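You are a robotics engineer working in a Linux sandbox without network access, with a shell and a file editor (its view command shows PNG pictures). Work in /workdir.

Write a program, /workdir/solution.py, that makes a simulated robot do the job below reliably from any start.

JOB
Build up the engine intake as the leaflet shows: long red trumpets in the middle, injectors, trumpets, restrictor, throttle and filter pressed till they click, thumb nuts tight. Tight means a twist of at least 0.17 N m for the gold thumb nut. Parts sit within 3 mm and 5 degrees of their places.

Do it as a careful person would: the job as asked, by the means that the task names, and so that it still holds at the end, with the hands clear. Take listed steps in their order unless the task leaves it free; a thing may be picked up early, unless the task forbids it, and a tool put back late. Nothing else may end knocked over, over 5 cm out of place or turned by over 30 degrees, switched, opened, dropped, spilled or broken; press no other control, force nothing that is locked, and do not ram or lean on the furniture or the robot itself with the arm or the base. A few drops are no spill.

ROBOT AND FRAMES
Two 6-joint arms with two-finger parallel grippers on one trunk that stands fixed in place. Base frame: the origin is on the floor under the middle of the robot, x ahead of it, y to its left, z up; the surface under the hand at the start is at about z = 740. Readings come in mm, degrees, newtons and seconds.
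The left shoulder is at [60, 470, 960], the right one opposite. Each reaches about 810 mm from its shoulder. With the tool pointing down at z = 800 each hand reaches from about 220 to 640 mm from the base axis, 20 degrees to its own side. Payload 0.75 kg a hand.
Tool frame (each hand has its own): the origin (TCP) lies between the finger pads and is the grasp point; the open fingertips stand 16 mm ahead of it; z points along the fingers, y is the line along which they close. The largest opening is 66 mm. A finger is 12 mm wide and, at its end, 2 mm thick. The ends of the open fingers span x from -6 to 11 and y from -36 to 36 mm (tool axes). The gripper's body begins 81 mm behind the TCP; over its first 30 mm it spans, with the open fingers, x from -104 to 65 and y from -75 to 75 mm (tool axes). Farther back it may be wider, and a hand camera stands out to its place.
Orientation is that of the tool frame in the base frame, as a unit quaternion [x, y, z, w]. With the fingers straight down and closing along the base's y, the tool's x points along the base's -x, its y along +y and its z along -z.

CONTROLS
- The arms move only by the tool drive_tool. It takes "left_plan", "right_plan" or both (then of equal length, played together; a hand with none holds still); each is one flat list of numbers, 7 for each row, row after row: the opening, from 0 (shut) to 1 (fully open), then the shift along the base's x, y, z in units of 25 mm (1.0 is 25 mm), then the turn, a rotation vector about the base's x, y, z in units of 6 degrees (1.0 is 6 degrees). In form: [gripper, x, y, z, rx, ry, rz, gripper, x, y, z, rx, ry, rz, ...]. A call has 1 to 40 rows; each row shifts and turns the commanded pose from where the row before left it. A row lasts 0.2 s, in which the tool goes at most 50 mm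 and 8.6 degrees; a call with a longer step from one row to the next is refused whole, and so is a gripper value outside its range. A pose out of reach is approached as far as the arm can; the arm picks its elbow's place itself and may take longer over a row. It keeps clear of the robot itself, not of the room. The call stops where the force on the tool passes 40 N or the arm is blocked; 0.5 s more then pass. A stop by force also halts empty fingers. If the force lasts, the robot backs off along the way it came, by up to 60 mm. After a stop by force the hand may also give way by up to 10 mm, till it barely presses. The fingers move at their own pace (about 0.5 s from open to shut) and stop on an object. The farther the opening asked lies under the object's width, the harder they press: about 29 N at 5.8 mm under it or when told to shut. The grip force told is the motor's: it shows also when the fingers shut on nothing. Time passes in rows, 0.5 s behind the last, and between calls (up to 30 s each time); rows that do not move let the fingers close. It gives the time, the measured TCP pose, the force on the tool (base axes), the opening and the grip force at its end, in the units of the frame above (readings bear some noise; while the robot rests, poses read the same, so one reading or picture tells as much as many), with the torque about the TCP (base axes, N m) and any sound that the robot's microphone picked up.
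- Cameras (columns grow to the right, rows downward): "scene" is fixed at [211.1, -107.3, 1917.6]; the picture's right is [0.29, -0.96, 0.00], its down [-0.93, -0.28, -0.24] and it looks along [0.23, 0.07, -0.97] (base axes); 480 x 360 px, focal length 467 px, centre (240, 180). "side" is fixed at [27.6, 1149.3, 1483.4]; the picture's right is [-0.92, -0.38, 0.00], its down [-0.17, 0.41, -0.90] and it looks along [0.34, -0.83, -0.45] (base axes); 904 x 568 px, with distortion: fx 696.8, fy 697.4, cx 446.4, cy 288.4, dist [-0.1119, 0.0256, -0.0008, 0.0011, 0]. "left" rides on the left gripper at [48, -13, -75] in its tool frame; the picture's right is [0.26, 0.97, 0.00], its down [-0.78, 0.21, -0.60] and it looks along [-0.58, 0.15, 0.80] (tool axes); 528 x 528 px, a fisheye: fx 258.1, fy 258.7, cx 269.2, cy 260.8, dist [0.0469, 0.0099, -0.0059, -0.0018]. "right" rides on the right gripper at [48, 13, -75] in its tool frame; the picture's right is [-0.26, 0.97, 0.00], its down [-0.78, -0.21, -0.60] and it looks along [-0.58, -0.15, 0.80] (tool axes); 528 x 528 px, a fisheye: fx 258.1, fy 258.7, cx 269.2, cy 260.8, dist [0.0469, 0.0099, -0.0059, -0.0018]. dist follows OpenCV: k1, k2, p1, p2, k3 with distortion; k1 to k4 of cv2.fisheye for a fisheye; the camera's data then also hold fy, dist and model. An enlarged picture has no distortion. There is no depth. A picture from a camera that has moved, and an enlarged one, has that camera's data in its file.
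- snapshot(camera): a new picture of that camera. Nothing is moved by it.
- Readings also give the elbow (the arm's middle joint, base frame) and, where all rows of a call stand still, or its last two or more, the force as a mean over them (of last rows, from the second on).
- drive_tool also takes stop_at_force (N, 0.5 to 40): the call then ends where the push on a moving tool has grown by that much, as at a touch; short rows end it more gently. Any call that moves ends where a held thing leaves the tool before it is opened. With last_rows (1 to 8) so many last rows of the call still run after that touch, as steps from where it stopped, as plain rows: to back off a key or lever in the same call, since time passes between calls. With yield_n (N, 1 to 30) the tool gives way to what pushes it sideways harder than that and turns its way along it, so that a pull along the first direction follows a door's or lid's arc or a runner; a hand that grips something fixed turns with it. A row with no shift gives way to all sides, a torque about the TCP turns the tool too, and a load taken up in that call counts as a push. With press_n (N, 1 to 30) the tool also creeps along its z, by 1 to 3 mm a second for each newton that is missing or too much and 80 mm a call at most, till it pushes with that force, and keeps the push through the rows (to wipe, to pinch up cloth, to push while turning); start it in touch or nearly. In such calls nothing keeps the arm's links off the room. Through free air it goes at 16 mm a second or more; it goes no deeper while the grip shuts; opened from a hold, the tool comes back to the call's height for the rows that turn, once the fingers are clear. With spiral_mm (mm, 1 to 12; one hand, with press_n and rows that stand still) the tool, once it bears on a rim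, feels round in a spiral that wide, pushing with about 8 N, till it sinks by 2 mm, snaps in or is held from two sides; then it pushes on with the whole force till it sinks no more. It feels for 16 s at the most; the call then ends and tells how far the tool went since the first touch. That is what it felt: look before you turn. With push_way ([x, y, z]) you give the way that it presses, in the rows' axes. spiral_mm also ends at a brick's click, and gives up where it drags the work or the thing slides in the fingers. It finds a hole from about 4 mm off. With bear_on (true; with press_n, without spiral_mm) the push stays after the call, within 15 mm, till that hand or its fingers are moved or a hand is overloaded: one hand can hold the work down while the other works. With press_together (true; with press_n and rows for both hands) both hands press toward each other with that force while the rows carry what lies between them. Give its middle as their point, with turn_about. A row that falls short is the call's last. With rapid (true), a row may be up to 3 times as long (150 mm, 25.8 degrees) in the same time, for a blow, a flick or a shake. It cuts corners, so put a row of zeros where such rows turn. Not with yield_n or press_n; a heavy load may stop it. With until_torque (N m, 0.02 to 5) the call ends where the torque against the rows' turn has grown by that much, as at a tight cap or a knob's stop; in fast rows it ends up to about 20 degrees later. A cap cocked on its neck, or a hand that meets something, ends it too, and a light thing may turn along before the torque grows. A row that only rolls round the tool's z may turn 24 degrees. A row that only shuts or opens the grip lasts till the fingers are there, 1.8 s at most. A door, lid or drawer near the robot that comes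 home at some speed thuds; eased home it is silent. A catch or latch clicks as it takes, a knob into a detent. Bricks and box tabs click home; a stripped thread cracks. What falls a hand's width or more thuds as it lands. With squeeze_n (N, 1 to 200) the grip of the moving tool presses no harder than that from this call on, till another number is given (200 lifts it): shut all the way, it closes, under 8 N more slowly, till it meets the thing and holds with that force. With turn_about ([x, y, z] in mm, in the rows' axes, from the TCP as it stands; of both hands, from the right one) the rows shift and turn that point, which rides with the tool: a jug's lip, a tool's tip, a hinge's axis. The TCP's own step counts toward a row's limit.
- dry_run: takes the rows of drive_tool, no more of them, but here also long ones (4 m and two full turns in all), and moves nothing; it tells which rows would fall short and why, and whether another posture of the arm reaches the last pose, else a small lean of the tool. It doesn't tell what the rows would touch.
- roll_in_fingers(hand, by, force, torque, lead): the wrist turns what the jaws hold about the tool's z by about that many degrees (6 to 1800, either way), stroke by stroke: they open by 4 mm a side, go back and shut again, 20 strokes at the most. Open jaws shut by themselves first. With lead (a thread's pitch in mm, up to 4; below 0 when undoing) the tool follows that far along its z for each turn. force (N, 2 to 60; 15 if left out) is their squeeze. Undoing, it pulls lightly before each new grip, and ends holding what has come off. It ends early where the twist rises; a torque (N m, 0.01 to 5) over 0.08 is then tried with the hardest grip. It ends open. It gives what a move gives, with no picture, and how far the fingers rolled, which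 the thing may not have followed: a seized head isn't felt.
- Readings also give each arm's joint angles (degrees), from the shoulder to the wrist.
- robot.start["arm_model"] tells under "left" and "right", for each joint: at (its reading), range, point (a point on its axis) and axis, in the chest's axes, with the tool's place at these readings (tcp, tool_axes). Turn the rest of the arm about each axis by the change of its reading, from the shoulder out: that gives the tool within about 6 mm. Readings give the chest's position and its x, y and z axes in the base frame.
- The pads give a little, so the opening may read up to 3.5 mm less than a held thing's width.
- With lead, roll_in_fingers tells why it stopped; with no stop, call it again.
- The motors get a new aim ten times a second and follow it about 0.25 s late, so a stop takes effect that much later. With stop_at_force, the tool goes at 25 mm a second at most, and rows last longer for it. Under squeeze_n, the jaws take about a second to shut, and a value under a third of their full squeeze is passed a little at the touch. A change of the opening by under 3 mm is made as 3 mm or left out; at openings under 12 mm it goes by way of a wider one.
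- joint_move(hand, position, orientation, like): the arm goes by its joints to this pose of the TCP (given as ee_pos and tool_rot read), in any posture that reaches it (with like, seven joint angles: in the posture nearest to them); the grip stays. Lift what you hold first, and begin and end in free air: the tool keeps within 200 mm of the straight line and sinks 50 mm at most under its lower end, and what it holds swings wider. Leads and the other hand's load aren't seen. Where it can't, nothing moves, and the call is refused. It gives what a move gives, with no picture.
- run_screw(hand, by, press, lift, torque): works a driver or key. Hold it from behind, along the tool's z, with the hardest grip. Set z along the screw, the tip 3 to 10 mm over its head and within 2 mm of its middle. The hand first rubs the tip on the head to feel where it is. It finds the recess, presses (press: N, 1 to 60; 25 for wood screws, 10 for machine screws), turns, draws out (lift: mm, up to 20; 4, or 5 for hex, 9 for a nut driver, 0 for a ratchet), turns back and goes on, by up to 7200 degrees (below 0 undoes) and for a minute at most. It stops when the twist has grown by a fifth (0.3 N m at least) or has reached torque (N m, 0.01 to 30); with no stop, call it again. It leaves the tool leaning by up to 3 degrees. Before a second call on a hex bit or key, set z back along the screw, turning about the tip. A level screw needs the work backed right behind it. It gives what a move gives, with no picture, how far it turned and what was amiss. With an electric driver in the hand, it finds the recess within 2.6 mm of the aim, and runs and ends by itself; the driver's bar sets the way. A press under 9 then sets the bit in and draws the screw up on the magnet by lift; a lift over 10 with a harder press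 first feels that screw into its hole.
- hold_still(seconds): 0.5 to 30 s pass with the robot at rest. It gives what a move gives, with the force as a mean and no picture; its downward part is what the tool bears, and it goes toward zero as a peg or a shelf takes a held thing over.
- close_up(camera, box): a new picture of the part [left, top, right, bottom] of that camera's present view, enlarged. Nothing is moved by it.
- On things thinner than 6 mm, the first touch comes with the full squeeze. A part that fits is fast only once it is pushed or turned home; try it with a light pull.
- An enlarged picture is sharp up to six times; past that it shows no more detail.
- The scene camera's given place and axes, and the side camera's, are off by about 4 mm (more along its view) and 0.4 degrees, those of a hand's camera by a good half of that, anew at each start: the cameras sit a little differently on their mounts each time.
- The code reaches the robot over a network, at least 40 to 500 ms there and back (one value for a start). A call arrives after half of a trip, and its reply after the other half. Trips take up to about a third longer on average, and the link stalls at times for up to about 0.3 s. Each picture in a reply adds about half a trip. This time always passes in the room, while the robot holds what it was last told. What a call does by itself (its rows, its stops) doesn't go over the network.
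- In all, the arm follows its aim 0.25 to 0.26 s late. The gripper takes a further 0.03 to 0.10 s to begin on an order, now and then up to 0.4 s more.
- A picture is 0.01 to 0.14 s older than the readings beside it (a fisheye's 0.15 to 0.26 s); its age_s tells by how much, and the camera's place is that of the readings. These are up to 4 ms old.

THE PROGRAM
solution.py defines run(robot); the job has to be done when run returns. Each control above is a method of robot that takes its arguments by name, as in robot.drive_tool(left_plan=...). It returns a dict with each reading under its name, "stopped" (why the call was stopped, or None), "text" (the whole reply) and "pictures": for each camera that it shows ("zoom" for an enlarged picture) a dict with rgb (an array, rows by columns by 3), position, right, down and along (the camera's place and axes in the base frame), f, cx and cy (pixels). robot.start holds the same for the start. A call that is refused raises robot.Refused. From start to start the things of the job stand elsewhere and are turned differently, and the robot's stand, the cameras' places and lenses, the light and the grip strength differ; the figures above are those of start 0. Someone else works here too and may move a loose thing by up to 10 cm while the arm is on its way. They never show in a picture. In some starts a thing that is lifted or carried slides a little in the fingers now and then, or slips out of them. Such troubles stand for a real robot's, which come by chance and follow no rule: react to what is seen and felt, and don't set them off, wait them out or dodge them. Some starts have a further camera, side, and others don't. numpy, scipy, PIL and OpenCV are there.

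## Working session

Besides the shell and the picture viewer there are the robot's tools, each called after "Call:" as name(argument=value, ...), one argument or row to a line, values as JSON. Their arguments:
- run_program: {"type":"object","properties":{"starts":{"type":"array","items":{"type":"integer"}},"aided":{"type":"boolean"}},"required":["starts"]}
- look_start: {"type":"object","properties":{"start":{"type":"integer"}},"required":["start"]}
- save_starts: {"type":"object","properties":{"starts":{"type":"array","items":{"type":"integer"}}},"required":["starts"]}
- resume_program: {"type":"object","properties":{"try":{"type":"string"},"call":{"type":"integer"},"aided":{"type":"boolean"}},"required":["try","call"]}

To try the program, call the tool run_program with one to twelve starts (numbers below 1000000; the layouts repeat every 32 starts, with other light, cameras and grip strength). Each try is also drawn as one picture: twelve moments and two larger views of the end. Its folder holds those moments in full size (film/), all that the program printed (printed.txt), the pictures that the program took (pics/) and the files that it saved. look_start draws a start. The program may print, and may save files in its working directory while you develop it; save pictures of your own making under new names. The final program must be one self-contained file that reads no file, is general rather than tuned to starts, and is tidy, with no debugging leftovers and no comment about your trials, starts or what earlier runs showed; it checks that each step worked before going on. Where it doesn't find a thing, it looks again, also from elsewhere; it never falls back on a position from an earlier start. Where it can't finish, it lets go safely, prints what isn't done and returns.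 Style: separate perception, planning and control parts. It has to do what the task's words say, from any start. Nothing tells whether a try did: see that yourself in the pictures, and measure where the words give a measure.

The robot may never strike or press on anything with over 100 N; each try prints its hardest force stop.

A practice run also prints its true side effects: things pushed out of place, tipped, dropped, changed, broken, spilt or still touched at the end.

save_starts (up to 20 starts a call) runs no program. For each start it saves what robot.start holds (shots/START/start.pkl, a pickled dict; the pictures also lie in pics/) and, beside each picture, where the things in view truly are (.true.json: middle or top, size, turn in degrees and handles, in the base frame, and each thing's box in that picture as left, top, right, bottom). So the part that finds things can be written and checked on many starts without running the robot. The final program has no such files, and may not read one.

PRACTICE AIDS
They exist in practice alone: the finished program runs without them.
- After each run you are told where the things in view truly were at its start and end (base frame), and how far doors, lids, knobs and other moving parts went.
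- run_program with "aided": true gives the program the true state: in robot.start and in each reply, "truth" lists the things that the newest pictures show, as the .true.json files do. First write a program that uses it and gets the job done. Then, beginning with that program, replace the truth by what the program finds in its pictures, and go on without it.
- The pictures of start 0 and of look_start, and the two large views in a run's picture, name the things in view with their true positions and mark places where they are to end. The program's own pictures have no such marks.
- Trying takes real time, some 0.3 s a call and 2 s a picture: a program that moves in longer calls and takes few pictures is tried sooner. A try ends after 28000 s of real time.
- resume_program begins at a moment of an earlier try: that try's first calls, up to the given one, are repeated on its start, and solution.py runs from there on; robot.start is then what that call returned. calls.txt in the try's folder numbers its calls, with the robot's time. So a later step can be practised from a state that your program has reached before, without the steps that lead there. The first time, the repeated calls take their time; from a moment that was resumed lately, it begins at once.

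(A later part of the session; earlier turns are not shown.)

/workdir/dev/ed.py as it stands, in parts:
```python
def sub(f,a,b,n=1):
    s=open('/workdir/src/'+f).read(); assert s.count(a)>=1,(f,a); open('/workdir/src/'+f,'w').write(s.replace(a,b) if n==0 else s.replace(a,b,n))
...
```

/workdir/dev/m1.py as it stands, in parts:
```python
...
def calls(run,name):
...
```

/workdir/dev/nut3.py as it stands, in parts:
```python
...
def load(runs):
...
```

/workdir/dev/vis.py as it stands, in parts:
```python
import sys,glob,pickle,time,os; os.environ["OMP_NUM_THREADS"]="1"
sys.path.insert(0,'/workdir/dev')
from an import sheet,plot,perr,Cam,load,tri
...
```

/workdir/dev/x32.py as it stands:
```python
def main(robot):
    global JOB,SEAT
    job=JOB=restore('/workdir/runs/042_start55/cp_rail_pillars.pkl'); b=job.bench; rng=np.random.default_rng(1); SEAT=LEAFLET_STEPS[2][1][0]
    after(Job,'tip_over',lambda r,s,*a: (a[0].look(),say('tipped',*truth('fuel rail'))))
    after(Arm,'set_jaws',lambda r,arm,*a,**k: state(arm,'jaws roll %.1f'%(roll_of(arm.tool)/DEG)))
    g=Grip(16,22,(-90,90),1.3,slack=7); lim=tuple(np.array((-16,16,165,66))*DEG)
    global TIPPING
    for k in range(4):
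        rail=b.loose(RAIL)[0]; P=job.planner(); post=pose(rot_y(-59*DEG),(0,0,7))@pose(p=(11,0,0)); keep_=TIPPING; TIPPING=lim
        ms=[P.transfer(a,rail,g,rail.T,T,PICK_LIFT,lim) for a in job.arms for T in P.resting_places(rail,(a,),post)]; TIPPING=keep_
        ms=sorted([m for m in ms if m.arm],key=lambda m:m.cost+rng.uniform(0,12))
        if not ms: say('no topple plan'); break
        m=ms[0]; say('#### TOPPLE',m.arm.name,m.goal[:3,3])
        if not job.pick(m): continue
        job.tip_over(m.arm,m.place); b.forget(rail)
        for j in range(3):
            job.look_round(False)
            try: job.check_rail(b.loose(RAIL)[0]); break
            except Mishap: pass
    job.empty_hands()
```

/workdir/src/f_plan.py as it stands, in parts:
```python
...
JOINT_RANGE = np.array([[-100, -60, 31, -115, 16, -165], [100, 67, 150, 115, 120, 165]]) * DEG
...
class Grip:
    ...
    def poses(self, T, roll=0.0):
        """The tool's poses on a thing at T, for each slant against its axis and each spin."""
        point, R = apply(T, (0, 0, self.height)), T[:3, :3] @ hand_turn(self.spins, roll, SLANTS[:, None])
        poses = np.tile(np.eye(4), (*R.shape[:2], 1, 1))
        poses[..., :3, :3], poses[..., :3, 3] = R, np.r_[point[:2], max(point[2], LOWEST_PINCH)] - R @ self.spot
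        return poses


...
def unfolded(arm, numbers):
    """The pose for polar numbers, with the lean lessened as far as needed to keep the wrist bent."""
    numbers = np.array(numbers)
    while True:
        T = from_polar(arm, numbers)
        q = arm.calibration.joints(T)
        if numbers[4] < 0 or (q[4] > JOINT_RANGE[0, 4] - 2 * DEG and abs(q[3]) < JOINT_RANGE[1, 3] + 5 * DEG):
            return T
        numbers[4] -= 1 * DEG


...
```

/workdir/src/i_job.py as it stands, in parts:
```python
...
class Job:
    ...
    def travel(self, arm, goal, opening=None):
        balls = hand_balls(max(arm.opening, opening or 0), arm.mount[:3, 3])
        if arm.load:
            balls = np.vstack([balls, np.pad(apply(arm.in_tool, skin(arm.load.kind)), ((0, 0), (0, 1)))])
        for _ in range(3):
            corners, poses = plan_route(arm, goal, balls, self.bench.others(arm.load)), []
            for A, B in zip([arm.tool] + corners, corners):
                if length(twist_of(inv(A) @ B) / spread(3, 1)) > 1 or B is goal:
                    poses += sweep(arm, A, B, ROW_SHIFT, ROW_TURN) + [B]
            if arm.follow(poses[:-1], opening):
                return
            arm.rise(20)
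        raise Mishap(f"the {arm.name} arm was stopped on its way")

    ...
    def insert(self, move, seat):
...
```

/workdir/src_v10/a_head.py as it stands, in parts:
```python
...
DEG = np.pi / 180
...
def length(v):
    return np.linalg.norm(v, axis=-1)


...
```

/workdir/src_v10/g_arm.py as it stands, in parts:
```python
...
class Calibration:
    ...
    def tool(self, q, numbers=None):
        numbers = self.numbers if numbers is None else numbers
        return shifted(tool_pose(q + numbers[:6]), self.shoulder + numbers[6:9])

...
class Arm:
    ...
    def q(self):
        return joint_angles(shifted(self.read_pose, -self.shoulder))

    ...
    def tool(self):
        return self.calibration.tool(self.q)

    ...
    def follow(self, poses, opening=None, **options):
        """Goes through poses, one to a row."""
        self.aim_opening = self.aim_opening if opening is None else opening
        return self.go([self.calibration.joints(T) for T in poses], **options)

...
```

View /workdir/tmp/a.png

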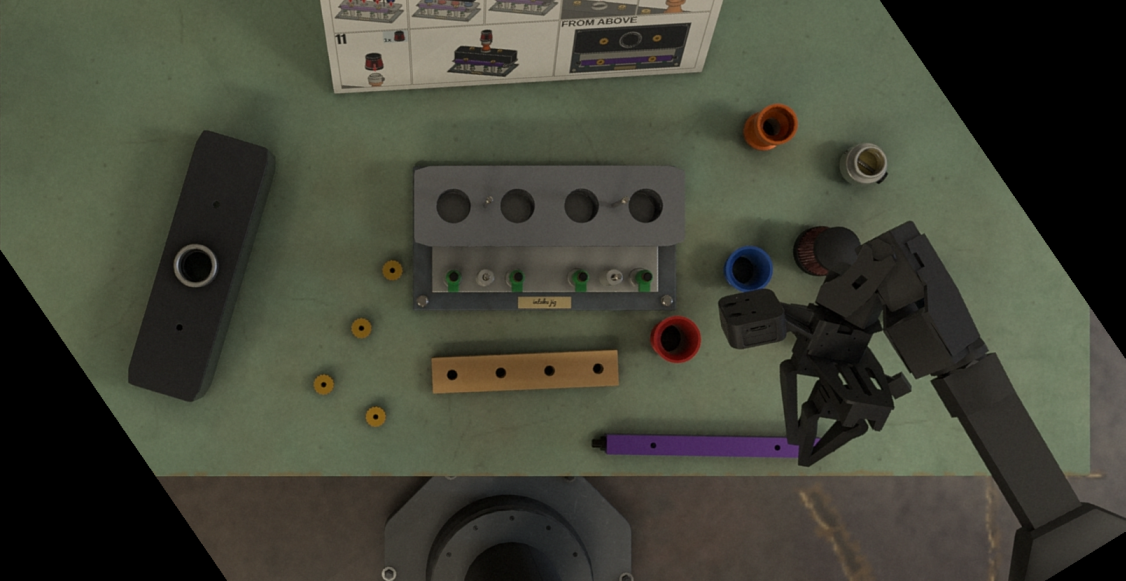

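```bash
cd /workdir; python - <<'E'
import pickle,glob,numpy as np,collections
L=pickle.load(open('runs/047_start55/calls.pkl','rb'))
for n,name,kw,r in L:
    if n==214: print(r['text'][:900]); print({k:v for k,v in r.items() if k not in('text','truth') and not k.startswith('left')}); print(np.reshape(kw['right_plan'],(-1,7)).round(2)[:10])
# how often did a call end early without 'stopped' in the logged whole runs?
for f in sorted(glob.glob('runs/0[34]*_start*/calls.pkl')):
    L=pickle.load(open(f,'rb')); t=None
    for n,name,kw,r in L:
        c=r.get('clock')
        if name=='drive_tool' and t is not None and not r.get('stopped'):
            rows=max(len(v)//7 for k,v in kw.items() if 'plan' in k)
            if c-t<0.2*rows-0.2: print(f,n,rows,round(c-t,1))
        if c is not None: t=c
E
```

```text
clock: 410.8
left_ee_pos: [233.6, 677.3, 1086.1]
left_tool_rot: [-0.38, 0.922, 0.01, 0.073]
left_force: [1.3, 1.3, 0.3]
left_moment: [0.06, 0.02, 0.0]
left_opening: 29.7
left_grip_force: 0.0
left_joint angles: [-52.3, -21.8, 0.0, 107.4, 3.1, 86.5, -7.6]
left_elbow: [26.1, 425.9, 1261.0]
right_ee_pos: [369.4, -183.5, 978.4]
right_tool_rot: [-0.607, 0.643, 0.35, -0.308]
right_force: [0.6, 0.3, -5.4]
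right_moment: [-0.04, -0.29, -0.14]
right_opening: 28.8
right_grip_force: 0.1
right_joint angles: [29.8, 43.4, 0.0, 55.5, 35.7, 125.5, -47.8]
right_elbow: [276.1, -346.1, 1136.8]
right hand out of reach, approached as far as the arm can: row 5 (row 5: joint 5 at its end (1 is at the shoulder); short by 20.0 mm and 0.0 degrees)
right joints allow a turn about the tool's z of: [220.0, -120.0]
chest position: [-0.1, -0.1, 960.0]
chest axes: [[1.0, 0.0, 0.0], [0.0, 1.0, 0.0], [0.0, 0.0, 1.0]]
{'stopped': None, 'clock': 410.8, 'right_ee_pos': [369.4, -183.5, 978.4], 'right_tool_rot': [-0.607, 0.643, 0.35, -0.308], 'right_force': [0.6, 0.3, -5.4], 'right_moment': [-0.04, -0.29, -0.14], 'right_opening': 28.8, 'right_grip_force': 0.1, 'right_joint angles': [29.8, 43.4, 0.0, 55.5, 35.7, 125.5, -47.8], 'right_elbow': [276.1, -346.1, 1136.8], 'right hand out of reach, approached as far as the arm can': 'row 5 (row 5: joint 5 at its end (1 is at the shoulder); short by 20.0 mm and 0.0 degrees)', "right joints allow a turn about the tool's z of": [220.0, -120.0], 'chest position': [-0.1, -0.1, 960.0], 'chest axes': [[1.0, 0.0, 0.0], [0.0, 1.0, 0.0], [0.0, 0.0, 1.0]]}
[[ 0.44 -0.13 -0.04  1.51 -0.02 -0.01 -0.05]
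 [ 0.44 -0.13 -0.04  1.51 -0.02 -0.01 -0.06]
 [ 0.44 -0.05  0.02  1.59  0.04 -0.11 -0.08]
 [ 0.44 -0.14 -0.02  1.51 -0.02 -0.01 -0.09]
 [ 0.44 -0.14 -0.01  1.52 -0.01 -0.01 -0.1 ]
 [ 0.44 -0.14  0.    1.52  0.   -0.01 -0.12]
 [ 0.44 -0.01  0.1   1.03 -0.13  0.25 -0.14]
 [ 0.44  0.    0.    0.    0.1  -0.01  0.07]
 [ 0.44  0.4  -1.    0.22 -0.02 -0.67 -1.13]
 [ 0.44  0.48 -0.91 -0.17 -0.05 -0.51 -1.04]]
runs/047_start55/calls.pkl 214 32 2.0
```

```bash
cd /workdir; python - <<'E'
import pickle,glob
n=0
for f in sorted(glob.glob('runs/0[34]*_start*/calls.pkl')):
    L=pickle.load(open(f,'rb')); n+=len(L)
    o=[(k,r['text'].split('out of reach')[1][35:130]) for k,name,kw,r in L if 'out of reach' in r.get('text','')]
    if o: print(f,len(o),o[:2])
print(n)
E
cat > tmp/e.py <<'E'
import sys; sys.path.insert(0,'/workdir/dev')
from ed import *
sub('i_job.py','''            if arm.follow(poses[:-1], opening):
''','''            if arm.follow(poses[:-1], opening) and length(arm.tool[:3, 3] - goal[:3, 3]) < 40:
''')
sub('f_plan.py','''    """The pose for polar numbers, with the lean lessened as far as needed to keep the wrist bent."""
''','''    """The pose for polar numbers, with the roll or the lean lessened as far as the wrist's range asks."""
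''')
sub('f_plan.py','''        if numbers[4] < 0 or (q[4] > JOINT_RANGE[0, 4] - 2 * DEG and abs(q[3]) < JOINT_RANGE[1, 3] + 5 * DEG):
            return T
        numbers[4] -= 1 * DEG
''','''        if q[4] > JOINT_RANGE[1, 4] and abs(numbers[5]) > 10 * DEG:
            numbers[5] *= 0.97
        elif numbers[4] < 0 or (q[4] > JOINT_RANGE[0, 4] - 2 * DEG and abs(q[3]) < JOINT_RANGE[1, 3] + 5 * DEG):
            return T
        else:
            numbers[4] -= 1 * DEG
''')
E
python tmp/e.py; sed -i 's/rot_y(-59\*DEG),(0,0,7)/rot_y(-62*DEG),(0,0,9)/; s/Grip(16,22/Grip(14,22/; s/(0,0,9))@/(0,0,11))@/' dev/x32.py; grep -o "post=.*keep_=" dev/x32.py; ./mk.sh x32
```

```text
runs/030_start35/calls.pkl 4 [(72, ' row 9 (row 9: joint 5 at its end (1 is at the shoulder); short by 8.0 mm and 4.0 degrees)\nrigh'), (74, ' row 2 (row 2: joint 5 at its end (1 is at the shoulder); short by 8.0 mm and 1.0 degrees)\nrigh')]
runs/030_start41/calls.pkl 5 [(52, ' row 3 (row 3: joint 2, 5 at its end (1 is at the shoulder); short by 4.0 mm and 1.0 degrees)\nr'), (87, ' row 3 (row 3: joint 2 at its end (1 is at the shoulder); short by 10.0 mm and 1.0 degrees)\nrig')]
runs/034_start66/calls.pkl 15 [(87, " row 1 (row 1: the arm can't take that pose from this posture; short by 13.0 mm and 4.0 degrees"), (286, ' row 6 (row 6: joint 4, 6 at its end (1 is at the shoulder); short by 5.0 mm and 3.0 degrees)\nr')]
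runs/047_start55/calls.pkl 1 [(214, ' row 5 (row 5: joint 5 at its end (1 is at the shoulder); short by 20.0 mm and 0.0 degrees)\nrig')]
62211
post=pose(rot_y(-62*DEG),(0,0,11))@pose(p=(11,0,0)); keep_=
```

Call:
resume_program(
  try="042_start55",
  call=197,
  aided=true,
)

```text
start 55: the program ran to its end; ended at 380 s after 1 calls; force stops 0; side effects: none; picture: runs/048_start55/film.png
truly, at the start (base frame, mm): rail pillar middle [607.0, 192.0, 763.0], turned -103.0 degrees; rail pillar middle [660.0, 268.0, 763.0], turned -90.0 degrees; fuel rail middle [355.0, 29.0, 749.0], turned -95.0 degrees; plenum cover middle [539.0, 399.0, 778.0], turned -17.0 degrees; fuel injector middle [414.0, 121.0, 773.0], turned -88.0 degrees; fuel injector middle [416.0, 66.0, 773.0], turned -88.0 degrees; fuel injector middle [418.0, 11.0, 773.0], turned -88.0 degrees; fuel injector middle [421.0, -44.0, 773.0], turned -88.0 degrees; gold thumb nut middle [370.0, 207.0, 746.0], turned -87.0 degrees; gold thumb nut middle [406.0, 266.0, 746.0], turned -66.0 degrees; short intake trumpet middle [536.0, -209.0, 758.0], turned -58.0 degrees; long intake trumpet middle [466.0, -308.0, 765.0], turned -69.0 degrees; long intake trumpet middle [458.0, -126.0, 765.0], turned -81.0 degrees; short intake trumpet middle [493.0, -404.0, 758.0], turned -74.0 degrees; gold thumb nut middle [470.0, 223.0, 746.0], turned -101.0 degrees; gold thumb nut middle [536.0, 188.0, 746.0], turned -77.0 degrees
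truly, at the end (base frame, mm): rail pillar middle [527.0, -55.0, 777.0], turned -117.0 degrees; rail pillar middle [527.0, 85.0, 777.0], turned -139.0 degrees; fuel rail middle [355.0, 29.0, 749.0], turned -95.0 degrees; plenum cover middle [539.0, 399.0, 778.0], turned -17.0 degrees; fuel injector middle [523.0, 120.0, 782.0], turned -90.0 degrees; fuel injector middle [523.0, 50.0, 782.0], turned -90.0 degrees; fuel injector middle [523.0, -20.0, 782.0], turned -90.0 degrees; fuel injector middle [523.0, -90.0, 782.0], turned -91.0 degrees; gold thumb nut middle [370.0, 207.0, 746.0], turned -87.0 degrees; gold thumb nut middle [406.0, 266.0, 746.0], turned -66.0 degrees; short intake trumpet middle [536.0, -209.0, 758.0], turned -58.0 degrees; long intake trumpet middle [466.0, -308.0, 765.0], turned -69.0 degrees; long intake trumpet middle [458.0, -126.0, 765.0], turned -81.0 degrees; short intake trumpet middle [493.0, -404.0, 758.0], turned -74.0 degrees; gold thumb nut middle [470.0, 223.0, 746.0], turned -101.0 degrees; gold thumb nut middle [536.0, 188.0, 746.0], turned -77.0 degrees
real 7s
```

```bash
cd /workdir; sed "s/'rack.*'short/ 'short/; s/'restr.*}//; s/array//g; s/  */ /g" runs/048_start55/log.txt | grep -v "fit jig\|=====\| load \|PRESSPLAN\|jaws roll -*[0-9]\.\|n [34][0-9][0-9] .*XX" | cut -c1-110 | head -90
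```

```text
 197 0.0 no topple plan
```

```bash
cd /workdir && ls && cat mk.sh && wc -l src/* && diff -rq src src_v10
```

```text
dev
mk.sh
pics
runs
shots
solution.py
src
src_v1
src_v10
src_v2
src_v3
src_v4
src_v5
src_v6
src_v7
src_v8
src_v9
start0
tmp
#!/bin/bash
cd /workdir; export LC_ALL=C
if [ -z "$1" ]; then cat src/*.py > solution.py; else cat src/*.py dev/hooks.py dev/xlib.py dev/$1.py > solution.py; fi
python -c "exec(open('/workdir/solution.py').read())"
   124 src/a_head.py
   173 src/b_solids.py
   152 src/c_things.py
    89 src/cc_robot.py
   266 src/d_vision.py
   157 src/e_survey.py
   175 src/ee_bench.py
   418 src/f_plan.py
   256 src/g_arm.py
   415 src/i_job.py
  2225 total
Files src/c_things.py and src_v10/c_things.py differ
Files src/ee_bench.py and src_v10/ee_bench.py differ
Files src/f_plan.py and src_v10/f_plan.py differ
Files src/i_job.py and src_v10/i_job.py differ
```

```bash
cd /workdir && diff -r src_v10 src
```

```text
diff -r src_v10/c_things.py src/c_things.py
46a47
> RAIL_ON_ITS_SIDE = pose(rot_y(np.pi / 2), (-9, 0, 11))
75a77,79
> RAIL_CUPS = [Round(cylinder(5.3, 0, 8), rings=[(5.3, 0)], at=(0, y), outline=False) for y in CYLINDERS_Y]
> TOPPLED_RAIL = Kind("toppled fuel rail", [Laid(solid, RAIL_ON_ITS_SIDE) for solid in RAIL.solids], 0, 22,
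>                     period=2 * np.pi)
diff -r src_v10/ee_bench.py src/ee_bench.py
59,60c59,60
<         self.things = [thing for thing in self.things
<                        if thing.kind not in LOOSE_KINDS or thing.seat or survey.shows(thing, self.others(thing))]
---
>         self.things = [thing for thing in self.things if thing.kind in (JIG, LEAFLET, STAND) or thing.seat
>                        or thing.kind in LOOSE_KINDS and survey.shows(thing, self.others(thing))]
115a116,127
> 
>     def find_toppled(self, arm, rail):
>         """Looks from aside whether the rail lies on its side, and if so, returns it as a toppled thing. Its
>         underside is known by the cups."""
>         view, hiders = self.look_at(arm, rail, 12)
>         flat, toppled = (fit_resting(view, kind, rail.T, (4, 4, 2), 0.3, hiders) for kind in (RAIL, TOPPLED_RAIL))
>         if toppled.support < max(flat.support, SEEN):
>             return None
>         T = spun(toppled.T, np.pi * (apply(inv(toppled.T), view.T[:3, 3])[0] > 0))
>         cups = EdgeFitter(view, RAIL_CUPS, T @ RAIL_ON_ITS_SIDE, spread(0.7, 0), hiders=hiders).run(1)
>         self.things = self.others(rail) + [Thing(TOPPLED_RAIL, spun(T, np.pi * (cups.support < SEEN)))]
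>         return self.things[-1]
diff -r src_v10/f_plan.py src/f_plan.py
11,12c11,14
< # The least and the most lean of the tool, and the most that its heading differs from the arm's own.
< USUAL, UTMOST = (8 * DEG, 62 * DEG, 92 * DEG), (-62 * DEG, 77 * DEG, 165 * DEG)
---
> # The least and the most lean of the tool, the most that its heading differs from the arm's own, and the most roll.
> USUAL, UTMOST, TIPPING = map(tuple, np.array([(8, 62, 92, 42), (-62, 77, 165, 42), (-30, 36, 165, 60)]) * DEG)
> # The toppled rail on its edge, tilted past its balance toward its underside.
> TIPPED = pose(rot_y(-50 * DEG)) @ pose(p=(9, 0, 0))
48a51
>     TOPPLED_RAIL: Grip(19, 18, (-90, 90), 1.3, slack=9),
61a65
>     TOPPLED_RAIL: [Grip(19, 18, (-90, 90), 1.3, slack=9, roll=roll) for roll in (-15, 15)],
76a81,82
> # Where a hand hovers across the rail, so that its camera sees the top and one side.
> LOOK_ACROSS = Grip(60, 54, (-30, 0, 30, 150, 180, 210))
134c140
<     possible = (lean > limits[0]) & (lean < limits[1]) & (askew < limits[2]) & (roll < 42 * DEG)
---
>     possible = (lean > limits[0]) & (lean < limits[1]) & (askew < limits[2]) & (roll < limits[3])
196c202
<             if not grip.roll and fine.any():
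---
>             if not grip.roll and limits is not TIPPING and fine.any():
207c213
<         period, options = thing.kind.period if standing(goal) else 0, []
---
>         period, options = thing.kind.period if standing(goal) or thing.kind.lying is None else 0, []
304a311,316
>     def tipping_move(self, thing):
>         """The best transfer that leaves the toppled rail where it falls back onto its underside."""
>         return cheapest(self.transfer(arm, thing, grip, thing.T, T, PICK_LIFT, TIPPING)
>                         for arm, grip in itertools.product(self.arms, all_grips(thing.kind))
>                         for T in self.resting_places(thing, (arm,), TIPPED))
> 
338c350
<     """The pose for polar numbers, with the lean lessened as far as needed to keep the wrist bent."""
---
>     """The pose for polar numbers, with the roll or the lean lessened as far as the wrist's range asks."""
343c355,357
<         if numbers[4] < 0 or (q[4] > JOINT_RANGE[0, 4] - 2 * DEG and abs(q[3]) < JOINT_RANGE[1, 3] + 5 * DEG):
---
>         if q[4] > JOINT_RANGE[1, 4] and abs(numbers[5]) > 10 * DEG:
>             numbers[5] *= 0.97
>         elif numbers[4] < 0 or (q[4] > JOINT_RANGE[0, 4] - 2 * DEG and abs(q[3]) < JOINT_RANGE[1, 3] + 5 * DEG):
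345c359,360
<         numbers[4] -= 1 * DEG
---
>         else:
>             numbers[4] -= 1 * DEG
374,378c389,392
< def plan_press(arms, part, obstacles):
<     """The arm and the tool's pose for a press on a part."""
<     press = PRESSES[part.kind]
<     poses = press.poses(part.T)
<     costs = np.array([stance_costs(arm, poses, press, obstacles, PICK_LIFT, USUAL) + 2 * (arm is not part.move.arm)
---
> def plan_stance(arms, part, grip, obstacles):
>     """The arm and the tool's pose for a press on a part or a look at it. The arm that brought it is preferred."""
>     poses, bringer = grip.poses(part.T), part.move and part.move.arm
>     costs = np.array([stance_costs(arm, poses, grip, obstacles, PICK_LIFT, USUAL) + 2 * (arm is not bringer)
381c395
<         raise Trouble(f"no hand can press on the {part.kind.name}")
---
>         raise Trouble(f"no hand can get at the {part.kind.name}")
diff -r src_v10/i_job.py src/i_job.py
43c43
<             if arm.follow(poses[:-1], opening):
---
>             if arm.follow(poses[:-1], opening) and length(arm.tool[:3, 3] - goal[:3, 3]) < 40:
140a141,150
>     def tip_over(self, arm, place):
>         """Holds the load on its edge, past its balance, opens and draws the lower finger out from under it."""
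>         self.travel(arm, shifted(place, 16 * UP))
>         arm.slide(shifted(place, 4 * UP), 5)
>         arm.settle(place, 2.0, 1.2)
>         arm.load = None
>         arm.set_jaws(arm.grip.opening)
>         arm.slide(arm.tool @ pose(p=-25 * UP), 5)
>         arm.rise(PICK_LIFT)
> 
199c209
<         arm, T = plan_press(self.arms, part, self.bench.others(part))
---
>         arm, T = plan_stance(self.arms, part, press, self.bench.others(part))
260a271,282
>     def check_rail(self, rail):
>         """Looks at a rail that may have fallen. One that lies on its side is tipped back and has to be found anew."""
>         arm, T = plan_stance(self.arms, rail, LOOK_ACROSS, self.bench.others(rail))
>         self.make_room(arm)
>         self.travel(arm, T, FULL_OPENING)
>         toppled = self.bench.find_toppled(arm, rail)
>         if toppled:
>             move = self.planner().tipping_move(toppled)
>             if move.arm and self.pick(move):
>                 self.tip_over(move.arm, move.place)
>             raise Mishap("the fuel rail has toppled")
> 
268a291,292
>         if seat.kind is RAIL and candidates[0].astray:
>             self.check_rail(candidates[0])
```

```bash
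cd /workdir && cat src/i_job.py
```

```text
# ======================================================================================
# The job
# ======================================================================================
# Where a hand looks at the jig from: x and y (toward its own side) from the jig, height, heading
# against the arm's own, and lean.
SIGHTING_STANCES = ((-130, 110, 215, 0, 15), (-170, 20, 200, 45, 30), (-60, 190, 190, -35, 35), (-150, 60, 185, 10, 38),
                    (-110, 150, 240, -40, 5), (-190, 90, 180, 50, 8), (-70, 60, 200, 0, 28))
# Where a hand looks over the table from: x, y (toward its own side) and heading (outward).
SEARCH_STANCES = ((400, 400, 10), (400, 170, -30), (230, 300, -15))
PUSHES = (8, 14, 20, 25, 29, 32)   # N
# The hardest press on a part (N) and how far it may be askew for it (degrees), one try after the other.
PRESS_TRIES = ((25, 2), (25, 2), (25, 2.5), (32, 2.5), (32, 3), (32, 3), (32, 3.5), (32, 4), (32, 4.5), (32, 5))
# Where a load is aimed, one try after the other: ahead and to the left, as the hand faces. How far
# ahead the load is, is what the hand's camera tells least well.
AIMS = ((-0.5, 0.2), (-1.2, 0.2), (0.2, 0.2), (-2, 0.2), (-1, 1.1), (-1, -0.7), (1, 0.2), (0, 1.1), (0, -0.7),
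        (-2, 1.1), (-2, -0.7))


class Job:
    def __init__(self, robot):
        self.arms = [Arm(robot, name) for name in ("left", "right")]
        self.bench = Bench(robot)
        self.done = []

    def clicked(self, part):
        """Whether a click was heard since the part was brought to its seat; no other part is worked on meanwhile."""
        part.clicked = any(arm.clicks for arm in self.arms)
        return part.clicked

    # ---- moving about

    def travel(self, arm, goal, opening=None):
        balls = hand_balls(max(arm.opening, opening or 0), arm.mount[:3, 3])
        if arm.load:
            balls = np.vstack([balls, np.pad(apply(arm.in_tool, skin(arm.load.kind)), ((0, 0), (0, 1)))])
        for _ in range(3):
            corners, poses = plan_route(arm, goal, balls, self.bench.others(arm.load)), []
            for A, B in zip([arm.tool] + corners, corners):
                if length(twist_of(inv(A) @ B) / spread(3, 1)) > 1 or B is goal:
                    poses += sweep(arm, A, B, ROW_SHIFT, ROW_TURN) + [B]
            if arm.follow(poses[:-1], opening) and length(arm.tool[:3, 3] - goal[:3, 3]) < 40:
                return
            arm.rise(20)
        raise Mishap(f"the {arm.name} arm was stopped on its way")

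    def park(self, *arms):
        for arm in arms:
            side = np.sign(arm.shoulder[1])
            parked = hand_pose(np.array([230, side * 680, 1080.0]), side * 45 * DEG, 10 * DEG)
            if length(arm.tool[:3, 3] - parked[:3, 3]) > 40:
                self.travel(arm, parked)

    def make_room(self, arm):
        self.park(*[other for other in self.arms if other is not arm])

    def calibrate(self, arm):
        self.make_room(arm)
        side = np.sign(arm.shoulder[1])
        for x, y, z, heading, lean in SIGHTING_STANCES:
            point = apply(self.bench.jig.T, (x, side * y, z))
            T = hand_pose(point, natural_heading(arm, point) + side * heading * DEG, lean * DEG)
            self.travel(arm, from_polar(arm, polar(arm, T)), FULL_OPENING)
            self.bench.sight_jig(arm, *((8, 3) if len(arm.calibration.sightings) < 2 else (4, 1.5)))
        if len(arm.calibration.sightings) < 4:
            raise Mishap(f"the {arm.name} hand doesn't see the jig")

    # ---- taking and setting down

    def pick(self, move):
        """Takes a thing up, unless a close look shows that the plan for it no longer holds; tells whether it did."""
        arm, thing, grip = move.arm, move.thing, move.grip
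        self.make_room(arm)
        self.travel(arm, shifted(move.pick, PICK_LIFT * UP), grip.opening)
        self.bench.check_loose(arm, thing)
        seen = thing.T if thing.kind.period else spun(thing.T, -yaw_of(inv(move.origin) @ thing.T))
        if apart(move.origin, seen, 8, 10) > 1:
            return False
        move.pick, move.origin = seen @ inv(move.origin) @ move.pick, seen
        arm.tried.append(move.pick)
        arm.slide(shifted(move.pick, 4 * UP), 15)
        arm.settle(move.pick, 1.0, 1.2)
        arm.set_jaws(0, grip.squeeze)
        if not arm.holds(grip):
            arm.set_jaws(grip.opening)
            self.bench.forget(thing)
            raise Mishap(f"the fingers missed the {thing.kind.name}")
        arm.load, arm.grip, arm.in_tool, thing.move = thing, grip, lined_up(inv(arm.tool) @ thing.T), move
        arm.rise(PICK_LIFT + 5)
        self.bench.check_load(arm)
        return True

    def carrying_pose(self, arm, goal, planned):
        """The tool's pose that puts the load at a goal, as near to a planned pose as the load's symmetry allows."""
        period, turn = arm.load.kind.period, yaw_of(inv(goal) @ planned @ arm.in_tool)
        return spun(goal, np.round(turn / period) * period if period else turn) @ inv(arm.in_tool)

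    def lower(self, arm, goal, gap):
        """Lets the load down to a gap above its goal, giving way sideways; tells whether it got there."""
        R, foot = arm.tool[:3, :3], arm.in_tool[:3, 3]
        while True:
            before = arm.offset(goal)
            point = apply(arm.tool, foot) - np.r_[np.clip(before[:2], -0.7, 0.7), min(before[2] - gap + 3, 20)]
            arm.creep(pose(R, point - R @ foot), foot)
            if not gap + 2 < arm.offset(goal)[2] < before[2] - 2.5:
                return arm.offset(goal)[2] <= gap + 2

    def release(self, arm):
        arm.load = None
        arm.push(0)
        arm.set_jaws(arm.grip.opening)
        arm.rise(PICK_LIFT)

    def aim(self, arm, goal, aside, planned, depth):
        """Brings the load to just above a goal that takes it `depth` deep, and dips it in; tells whether it went in."""
        goal = shifted(goal, rot_z(heading_of(planned)) @ (*aside, 0))
        start = arm.above(shifted(self.carrying_pose(arm, goal, planned), depth * UP), 5.5)
        arm.slide(start, 5)
        arm.settle(start, 0.6, 2.5, arm.in_tool[:3, 3], (0.45 if arm.load.kind.high[1] > 100 else 1.3) * DEG)
        arm.dip(arm.offset(goal)[2] - depth + 5, touching=True)
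        if depth and arm.offset(goal)[2] > depth - 3:
            arm.push(4)
        return not depth or arm.offset(goal)[2] < depth - 3

    def put_down(self, arm, goal, planned):
        """Sets the load on the table, or an injector into the rack."""
        thing = arm.load
        depth = RACK.height - RACK_FLOOR_Z if thing.kind is INJECTOR and standing(goal) else 0
        self.travel(arm, shifted(self.carrying_pose(arm, goal, planned), (depth + 16) * UP))
        for aside in AIMS:
            self.bench.find_load(arm)
            if self.aim(arm, goal, aside, planned, depth):
                break
            arm.push(0)
            arm.rise(14)
        self.lower(arm, goal, -6)
        thing.T, thing.astray = shifted(goal, arm.offset(goal) * (1, 1, 0)), not standing(goal)
        self.release(arm)

    def tip_over(self, arm, place):
        """Holds the load on its edge, past its balance, opens and draws the lower finger out from under it."""
        self.travel(arm, shifted(place, 16 * UP))
        arm.slide(shifted(place, 4 * UP), 5)
        arm.settle(place, 2.0, 1.2)
        arm.load = None
        arm.set_jaws(arm.grip.opening)
        arm.slide(arm.tool @ pose(p=-25 * UP), 5)
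        arm.rise(PICK_LIFT)

    # ---- fitting parts

    def hover(self, move, seat):
        """Holds the load above its seat and looks at both; returns where the seat is seen to be."""
        arm, goal = move.arm, self.bench.jig.T @ seat.T
        high = shifted(self.carrying_pose(arm, goal, move.place), (seat.depth + 16) * UP)
        if length(arm.offset(goal)[:2]) > 10:
            self.travel(arm, high)
        else:
            arm.slide(high, 8)
        self.bench.check_load(arm)
        self.bench.sight_jig(arm, 2, 0.7)
        goal = self.bench.find_seat(arm, seat)
        T = self.carrying_pose(arm, goal, move.place)
        if abs(lean_of(T) - lean_of(move.place)) > 4 * DEG and not has_room(arm, T, self.bench.others(arm.load)):
            raise Mishap(f"the {arm.load.kind.name} lies askew in the fingers")
        return goal

    def bed_down(self, arm, goal, seat):
        """Lets a load that has entered its seat down into it; tells whether it rests there."""
        self.lower(arm, goal, seat.rest)
        arm.push(5)
        self.bench.check_load(arm)
        off = inv(goal) @ arm.load.T
        return off[2, 3] < seat.rest + 3 and length(off[:2, 3]) < 3.5 and tilt_of(off) < 4 * DEG

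    def press(self, arm, part, most):
        """Pushes down ever harder till the part clicks, the hand slides or `most` (N) is reached."""
        touch, start = arm.q, arm.tool[2, 3]
        for force in PUSHES:
            if not self.clicked(part) and force <= most and arm.tool[2, 3] > start - 7:
                arm.push(force, touch)

    def insert(self, move, seat):
        arm, part = move.arm, move.thing
        for aside in AIMS:
            goal = self.hover(move, seat)
            part.seat = seat
            for either in self.arms:
                either.clicks = 0
            entered = self.aim(arm, goal, aside, move.place, seat.depth)
            if entered and self.bed_down(arm, goal, seat) or self.clicked(part):
                break
            arm.push(0)
            arm.rise(seat.depth + 10 - arm.offset(goal)[2])
            part.seat = None
        else:
            arm.tried.append(move.place)
            raise Mishap(f"the {part.kind.name} doesn't go in")
        arm.load = None
        self.press(arm, part, arm.grip.push)
        part.T = shifted(goal, (0 if self.clicked(part) else seat.rest) * UP)
        self.release(arm)

    def press_home(self, part, most, allowed):
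        """Presses from above on a part that rests in its seat, with up to `most` (N), unless it is seen to be
        more askew than allowed."""
        press = PRESSES[part.kind]
        arm, T = plan_stance(self.arms, part, press, self.bench.others(part))
        arm.tried.append(T)
        self.make_room(arm)
        self.travel(arm, shifted(T, 35 * UP), press.opening)
        self.bench.check_seated(arm, part)
        if self.askew(part) > allowed:
            return
        point = apply(part.T, (0, 0, press.height))
        start = arm.above(shifted(T, point - apply(T, TIP)), 5.5)
        arm.slide(shifted(start, 2 * UP), 8)
        arm.settle(start, 0.6, 2.0, TIP)
        arm.set_jaws(press.width)
        arm.dip(apply(arm.tool, TIP)[2] - point[2] + 3, touching=True)
        self.press(arm, part, most)
        arm.push(0)
        arm.set_jaws(press.opening)
        arm.rise(PICK_LIFT)
        self.bench.check_seated(arm, part)

    def stroke(self, arm, nut, lean, first, last):
        """Turns a nut by one stroke. Tells whether the fingers were felt to slide round it: its rim then forces
        them apart, or they work their way off it, which ends the stroke."""
        grip, point = GRIPS[NUT], apply(nut.T, (0, 0, 10.5))
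        T = hand_pose(point, first, lean)
        if arm.tool[2, 3] > T[2, 3] + 8:
            arm.slide(shifted(T, 3 * UP), 8)
        arm.settle(T, 1.5, 1.2)
        arm.set_jaws(0)
        start, openings, worked_off = apply(arm.tool, PINCH), [arm.opening], False
        for heading in np.linspace(first, last, max(3, int(np.ceil((first - last) / (33 * DEG)))) + 1)[1:]:
            if arm.holds(grip) and not worked_off:
                arm.swing(point - 0.3 * UP, lean, heading, down=3, touching=True)
                openings.append(arm.opening)
                worked_off = length((apply(arm.tool, PINCH) - start)[:2]) > 5
        arm.push(0)
        arm.set_jaws(grip.opening)
        arm.swing(point + 3 * UP, lean, first)
        return worked_off or np.max(openings - np.minimum.accumulate(openings)) > 0.45

    def screw_down(self, nut):
        """Turns a nut till it is down and its flutes show that it withstands the hardest grip, which slides
        round it only at about twice the twist that is asked for. The higher it seems to stand, the more
        strokes it has to withstand."""
        arm, lean, first, last = plan_strokes(self.arms, nut.T, self.bench.others(nut))
        self.make_room(arm)
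        self.travel(arm, hand_pose(apply(nut.T, (0, 0, 35)), first, lean), GRIPS[NUT].opening)
        self.bench.check_seated(arm, nut)
        withstood = 0
        for _ in range(int(12 * 2 * np.pi / (first - last))):
            before, slid = yaw_of(nut.T), self.stroke(arm, nut, lean, first, last)
            rise, turn = self.bench.check_seated(arm, nut), abs(wrap(yaw_of(nut.T) - before, FLUTE))
            withstood = 0 if turn > 5 * DEG else withstood + (slid and turn < 3.5 * DEG)
            if withstood >= max(3, 2 * rise) and rise < 3.5:
                arm.rise(PICK_LIFT)
                return
        raise Mishap("a nut didn't get tight")

    # ---- the steps

    def planner(self):
        return Planner(self.arms, self.bench.things, self.bench.table)

    def check_rail(self, rail):
        """Looks at a rail that may have fallen. One that lies on its side is tipped back and has to be found anew."""
        arm, T = plan_stance(self.arms, rail, LOOK_ACROSS, self.bench.others(rail))
        self.make_room(arm)
        self.travel(arm, T, FULL_OPENING)
        toppled = self.bench.find_toppled(arm, rail)
        if toppled:
            move = self.planner().tipping_move(toppled)
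            if move.arm and self.pick(move):
                self.tip_over(move.arm, move.place)
            raise Mishap("the fuel rail has toppled")

    def bring(self, seat, candidates=None):
        """Takes a part to its seat, by way of the table if no hand can do that in one go; returns it. A part
        that has come to rest on something else is taken first."""
        loose = self.bench.loose(seat.kind)
        perched = [thing for thing in loose if apply(thing.T, skin(thing.kind))[:, 2].min() > TABLE_Z + 11]
        candidates = candidates or perched or loose
        if not candidates:
            raise Mishap(f"no {seat.kind.name} was found")
        if seat.kind is RAIL and candidates[0].astray:
            self.check_rail(candidates[0])
        for _ in range(10):
            move = self.planner().next_move(candidates, self.bench.jig.T @ seat.T, seat.depth + 12)
            if move.arm is None:
                break
            if not self.pick(move):
                continue
            if move.final:
                self.insert(move, seat)
                return move.thing
            self.put_down(move.arm, move.goal, move.place)
        for thing in candidates:
            if thing.astray:
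                self.bench.forget(thing)
        raise Mishap(f"no hand can bring the {seat.kind.name} to its place")

    def look_at(self, part):
        """Makes sure that a part that was set on the jig is there."""
        arm, above = part.move.arm, shifted(part.move.place, PICK_LIFT * UP)
        if length(arm.tool[:3, 3] - above[:3, 3]) > 25:
            self.make_room(arm)
            self.travel(arm, above, GRIPS[part.kind].opening)
        self.bench.check_seated(arm, part)

    def askew(self, part):
        """By how many degrees a part that has a front is turned from its place."""
        return abs(wrap(yaw_of(part.T) - yaw_of(self.bench.jig.T))) / DEG if part.kind.period == 2 * np.pi else 0.0

    def click_home(self, part, seat):
        """Presses a part till it clicks. The click locks its turn, so one that is askew is first set down anew."""
        for most, allowed in PRESS_TRIES:
            if self.clicked(part):
                break
            if self.askew(part) > allowed:
                part.seat = None
                self.look_at(self.bring(seat, [part]))
            else:
                self.press_home(part, most, allowed)
        if not self.clicked(part):
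            raise Mishap(f"the {part.kind.name} didn't click")
        if self.askew(part) > 5:
            print(f"Not right: the {part.kind.name} has clicked home {self.askew(part):.0f} degrees askew.")

    def install(self, seat):
        """Sets a part in its seat and presses or screws it home."""
        part = self.bench.occupant(seat) or self.bring(seat)
        self.look_at(part)
        if part.kind is NUT:
            self.screw_down(part)
        elif part.kind in PRESSES:
            self.click_home(part, seat)

    def empty_hands(self):
        """Puts away what the hands still hold, and takes them out of the way."""
        for arm in self.arms:
            thing = arm.load
            if thing and thing.seat is None and arm.holds(arm.grip):
                self.put_down(arm, *self.planner().put_away(arm))
            elif thing:
                if thing.seat:
                    thing.T, thing.astray = shifted(self.bench.jig.T @ thing.seat.T, thing.seat.rest * UP), True
                else:
                    self.bench.forget(thing)
                self.release(arm)
        self.park(*self.arms)

    def look_round(self, thoroughly):
        """Looks over the table; for what the scene camera doesn't show, if need be also with the hands' cameras."""
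        self.empty_hands()
        self.bench.survey()
        for arm, (x, y, heading) in itertools.product(self.arms, SEARCH_STANCES):
            if thoroughly and any(self.bench.missing(kind) for kind in LOOSE_KINDS):
                side = np.sign(arm.shoulder[1])
                self.make_room(arm)
                stance = hand_pose(np.array([x, side * y, 1010.0]), side * heading * DEG, -10 * DEG)
                self.travel(arm, stance, FULL_OPENING)
                self.bench.survey_from(arm)

    def persist(self, step, *arguments):
        """Does a step; after a mishap it looks round and tries again."""
        for attempt in range(7):
            try:
                if attempt:
                    self.look_round(thoroughly=attempt > 1)
                return step(*arguments)
            except Mishap as mishap:
                reason = str(mishap)
        raise Trouble(reason)

    def in_order(self, seats):
        """The seats of a step, those farthest from the parts first, so that no part is carried past its like."""
        middle = np.mean([thing.T[1, 3] for thing in self.bench.loose(seats[0].kind)] or [0])
        return sorted(seats, key=lambda seat: -abs((self.bench.jig.T @ seat.T)[1, 3] - middle))

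    def find_jig(self):
        self.look_round(thoroughly=False)
        if self.bench.jig is None:
            raise Mishap("the jig wasn't found")

    def prepare(self):
        self.persist(self.find_jig)
        for arm in self.arms:
            self.persist(self.calibrate, arm)

    def do_step(self, name, seats):
        for seat in self.in_order(seats):
            for arm in self.arms:
                arm.tried = []
            self.persist(self.install, seat)
        self.done.append(name)


def run(robot):
    job = Job(robot)
    try:
        job.prepare()
        for name, seats in LEAFLET_STEPS:
            job.do_step(name, seats)
    except (Trouble, robot.Refused) as trouble:
        print(f"Stopped, as {trouble}. Not done:", ", ".join(name for name, _ in LEAFLET_STEPS if name not in job.done))
    try:
        job.empty_hands()
    except (Mishap, robot.Refused) as trouble:
        print(f"The hands are not clear, as {trouble}.")
```

```bash
cd /workdir && cat dev/x31.py && ./mk.sh x31 && ls runs | tail -8
```

```text
def main(robot):
    global JOB,SEAT
    job=JOB=restore('/workdir/runs/042_start16/cp_rail_pillars.pkl'); SPY.n=218; b=job.bench
    b.forget(b.loose(RAIL)[0]); job.look_round(False); checkpoint(job,'toppled')
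    after(Job,'tip_over',lambda r,s,*a: (a[0].look(),say('tipped',*truth('fuel rail'))))
    after(Arm,'set_jaws',lambda r,arm,*a,**k: (state(arm,'jaws roll %.1f'%(roll_of(arm.tool)/DEG)),arm.look(),say(*truth('fuel rail'))))
    steps(job,2,3)
043_start29
043_start30
043_start31
044_start16
045_start16
046_start16
047_start55
048_start55
```

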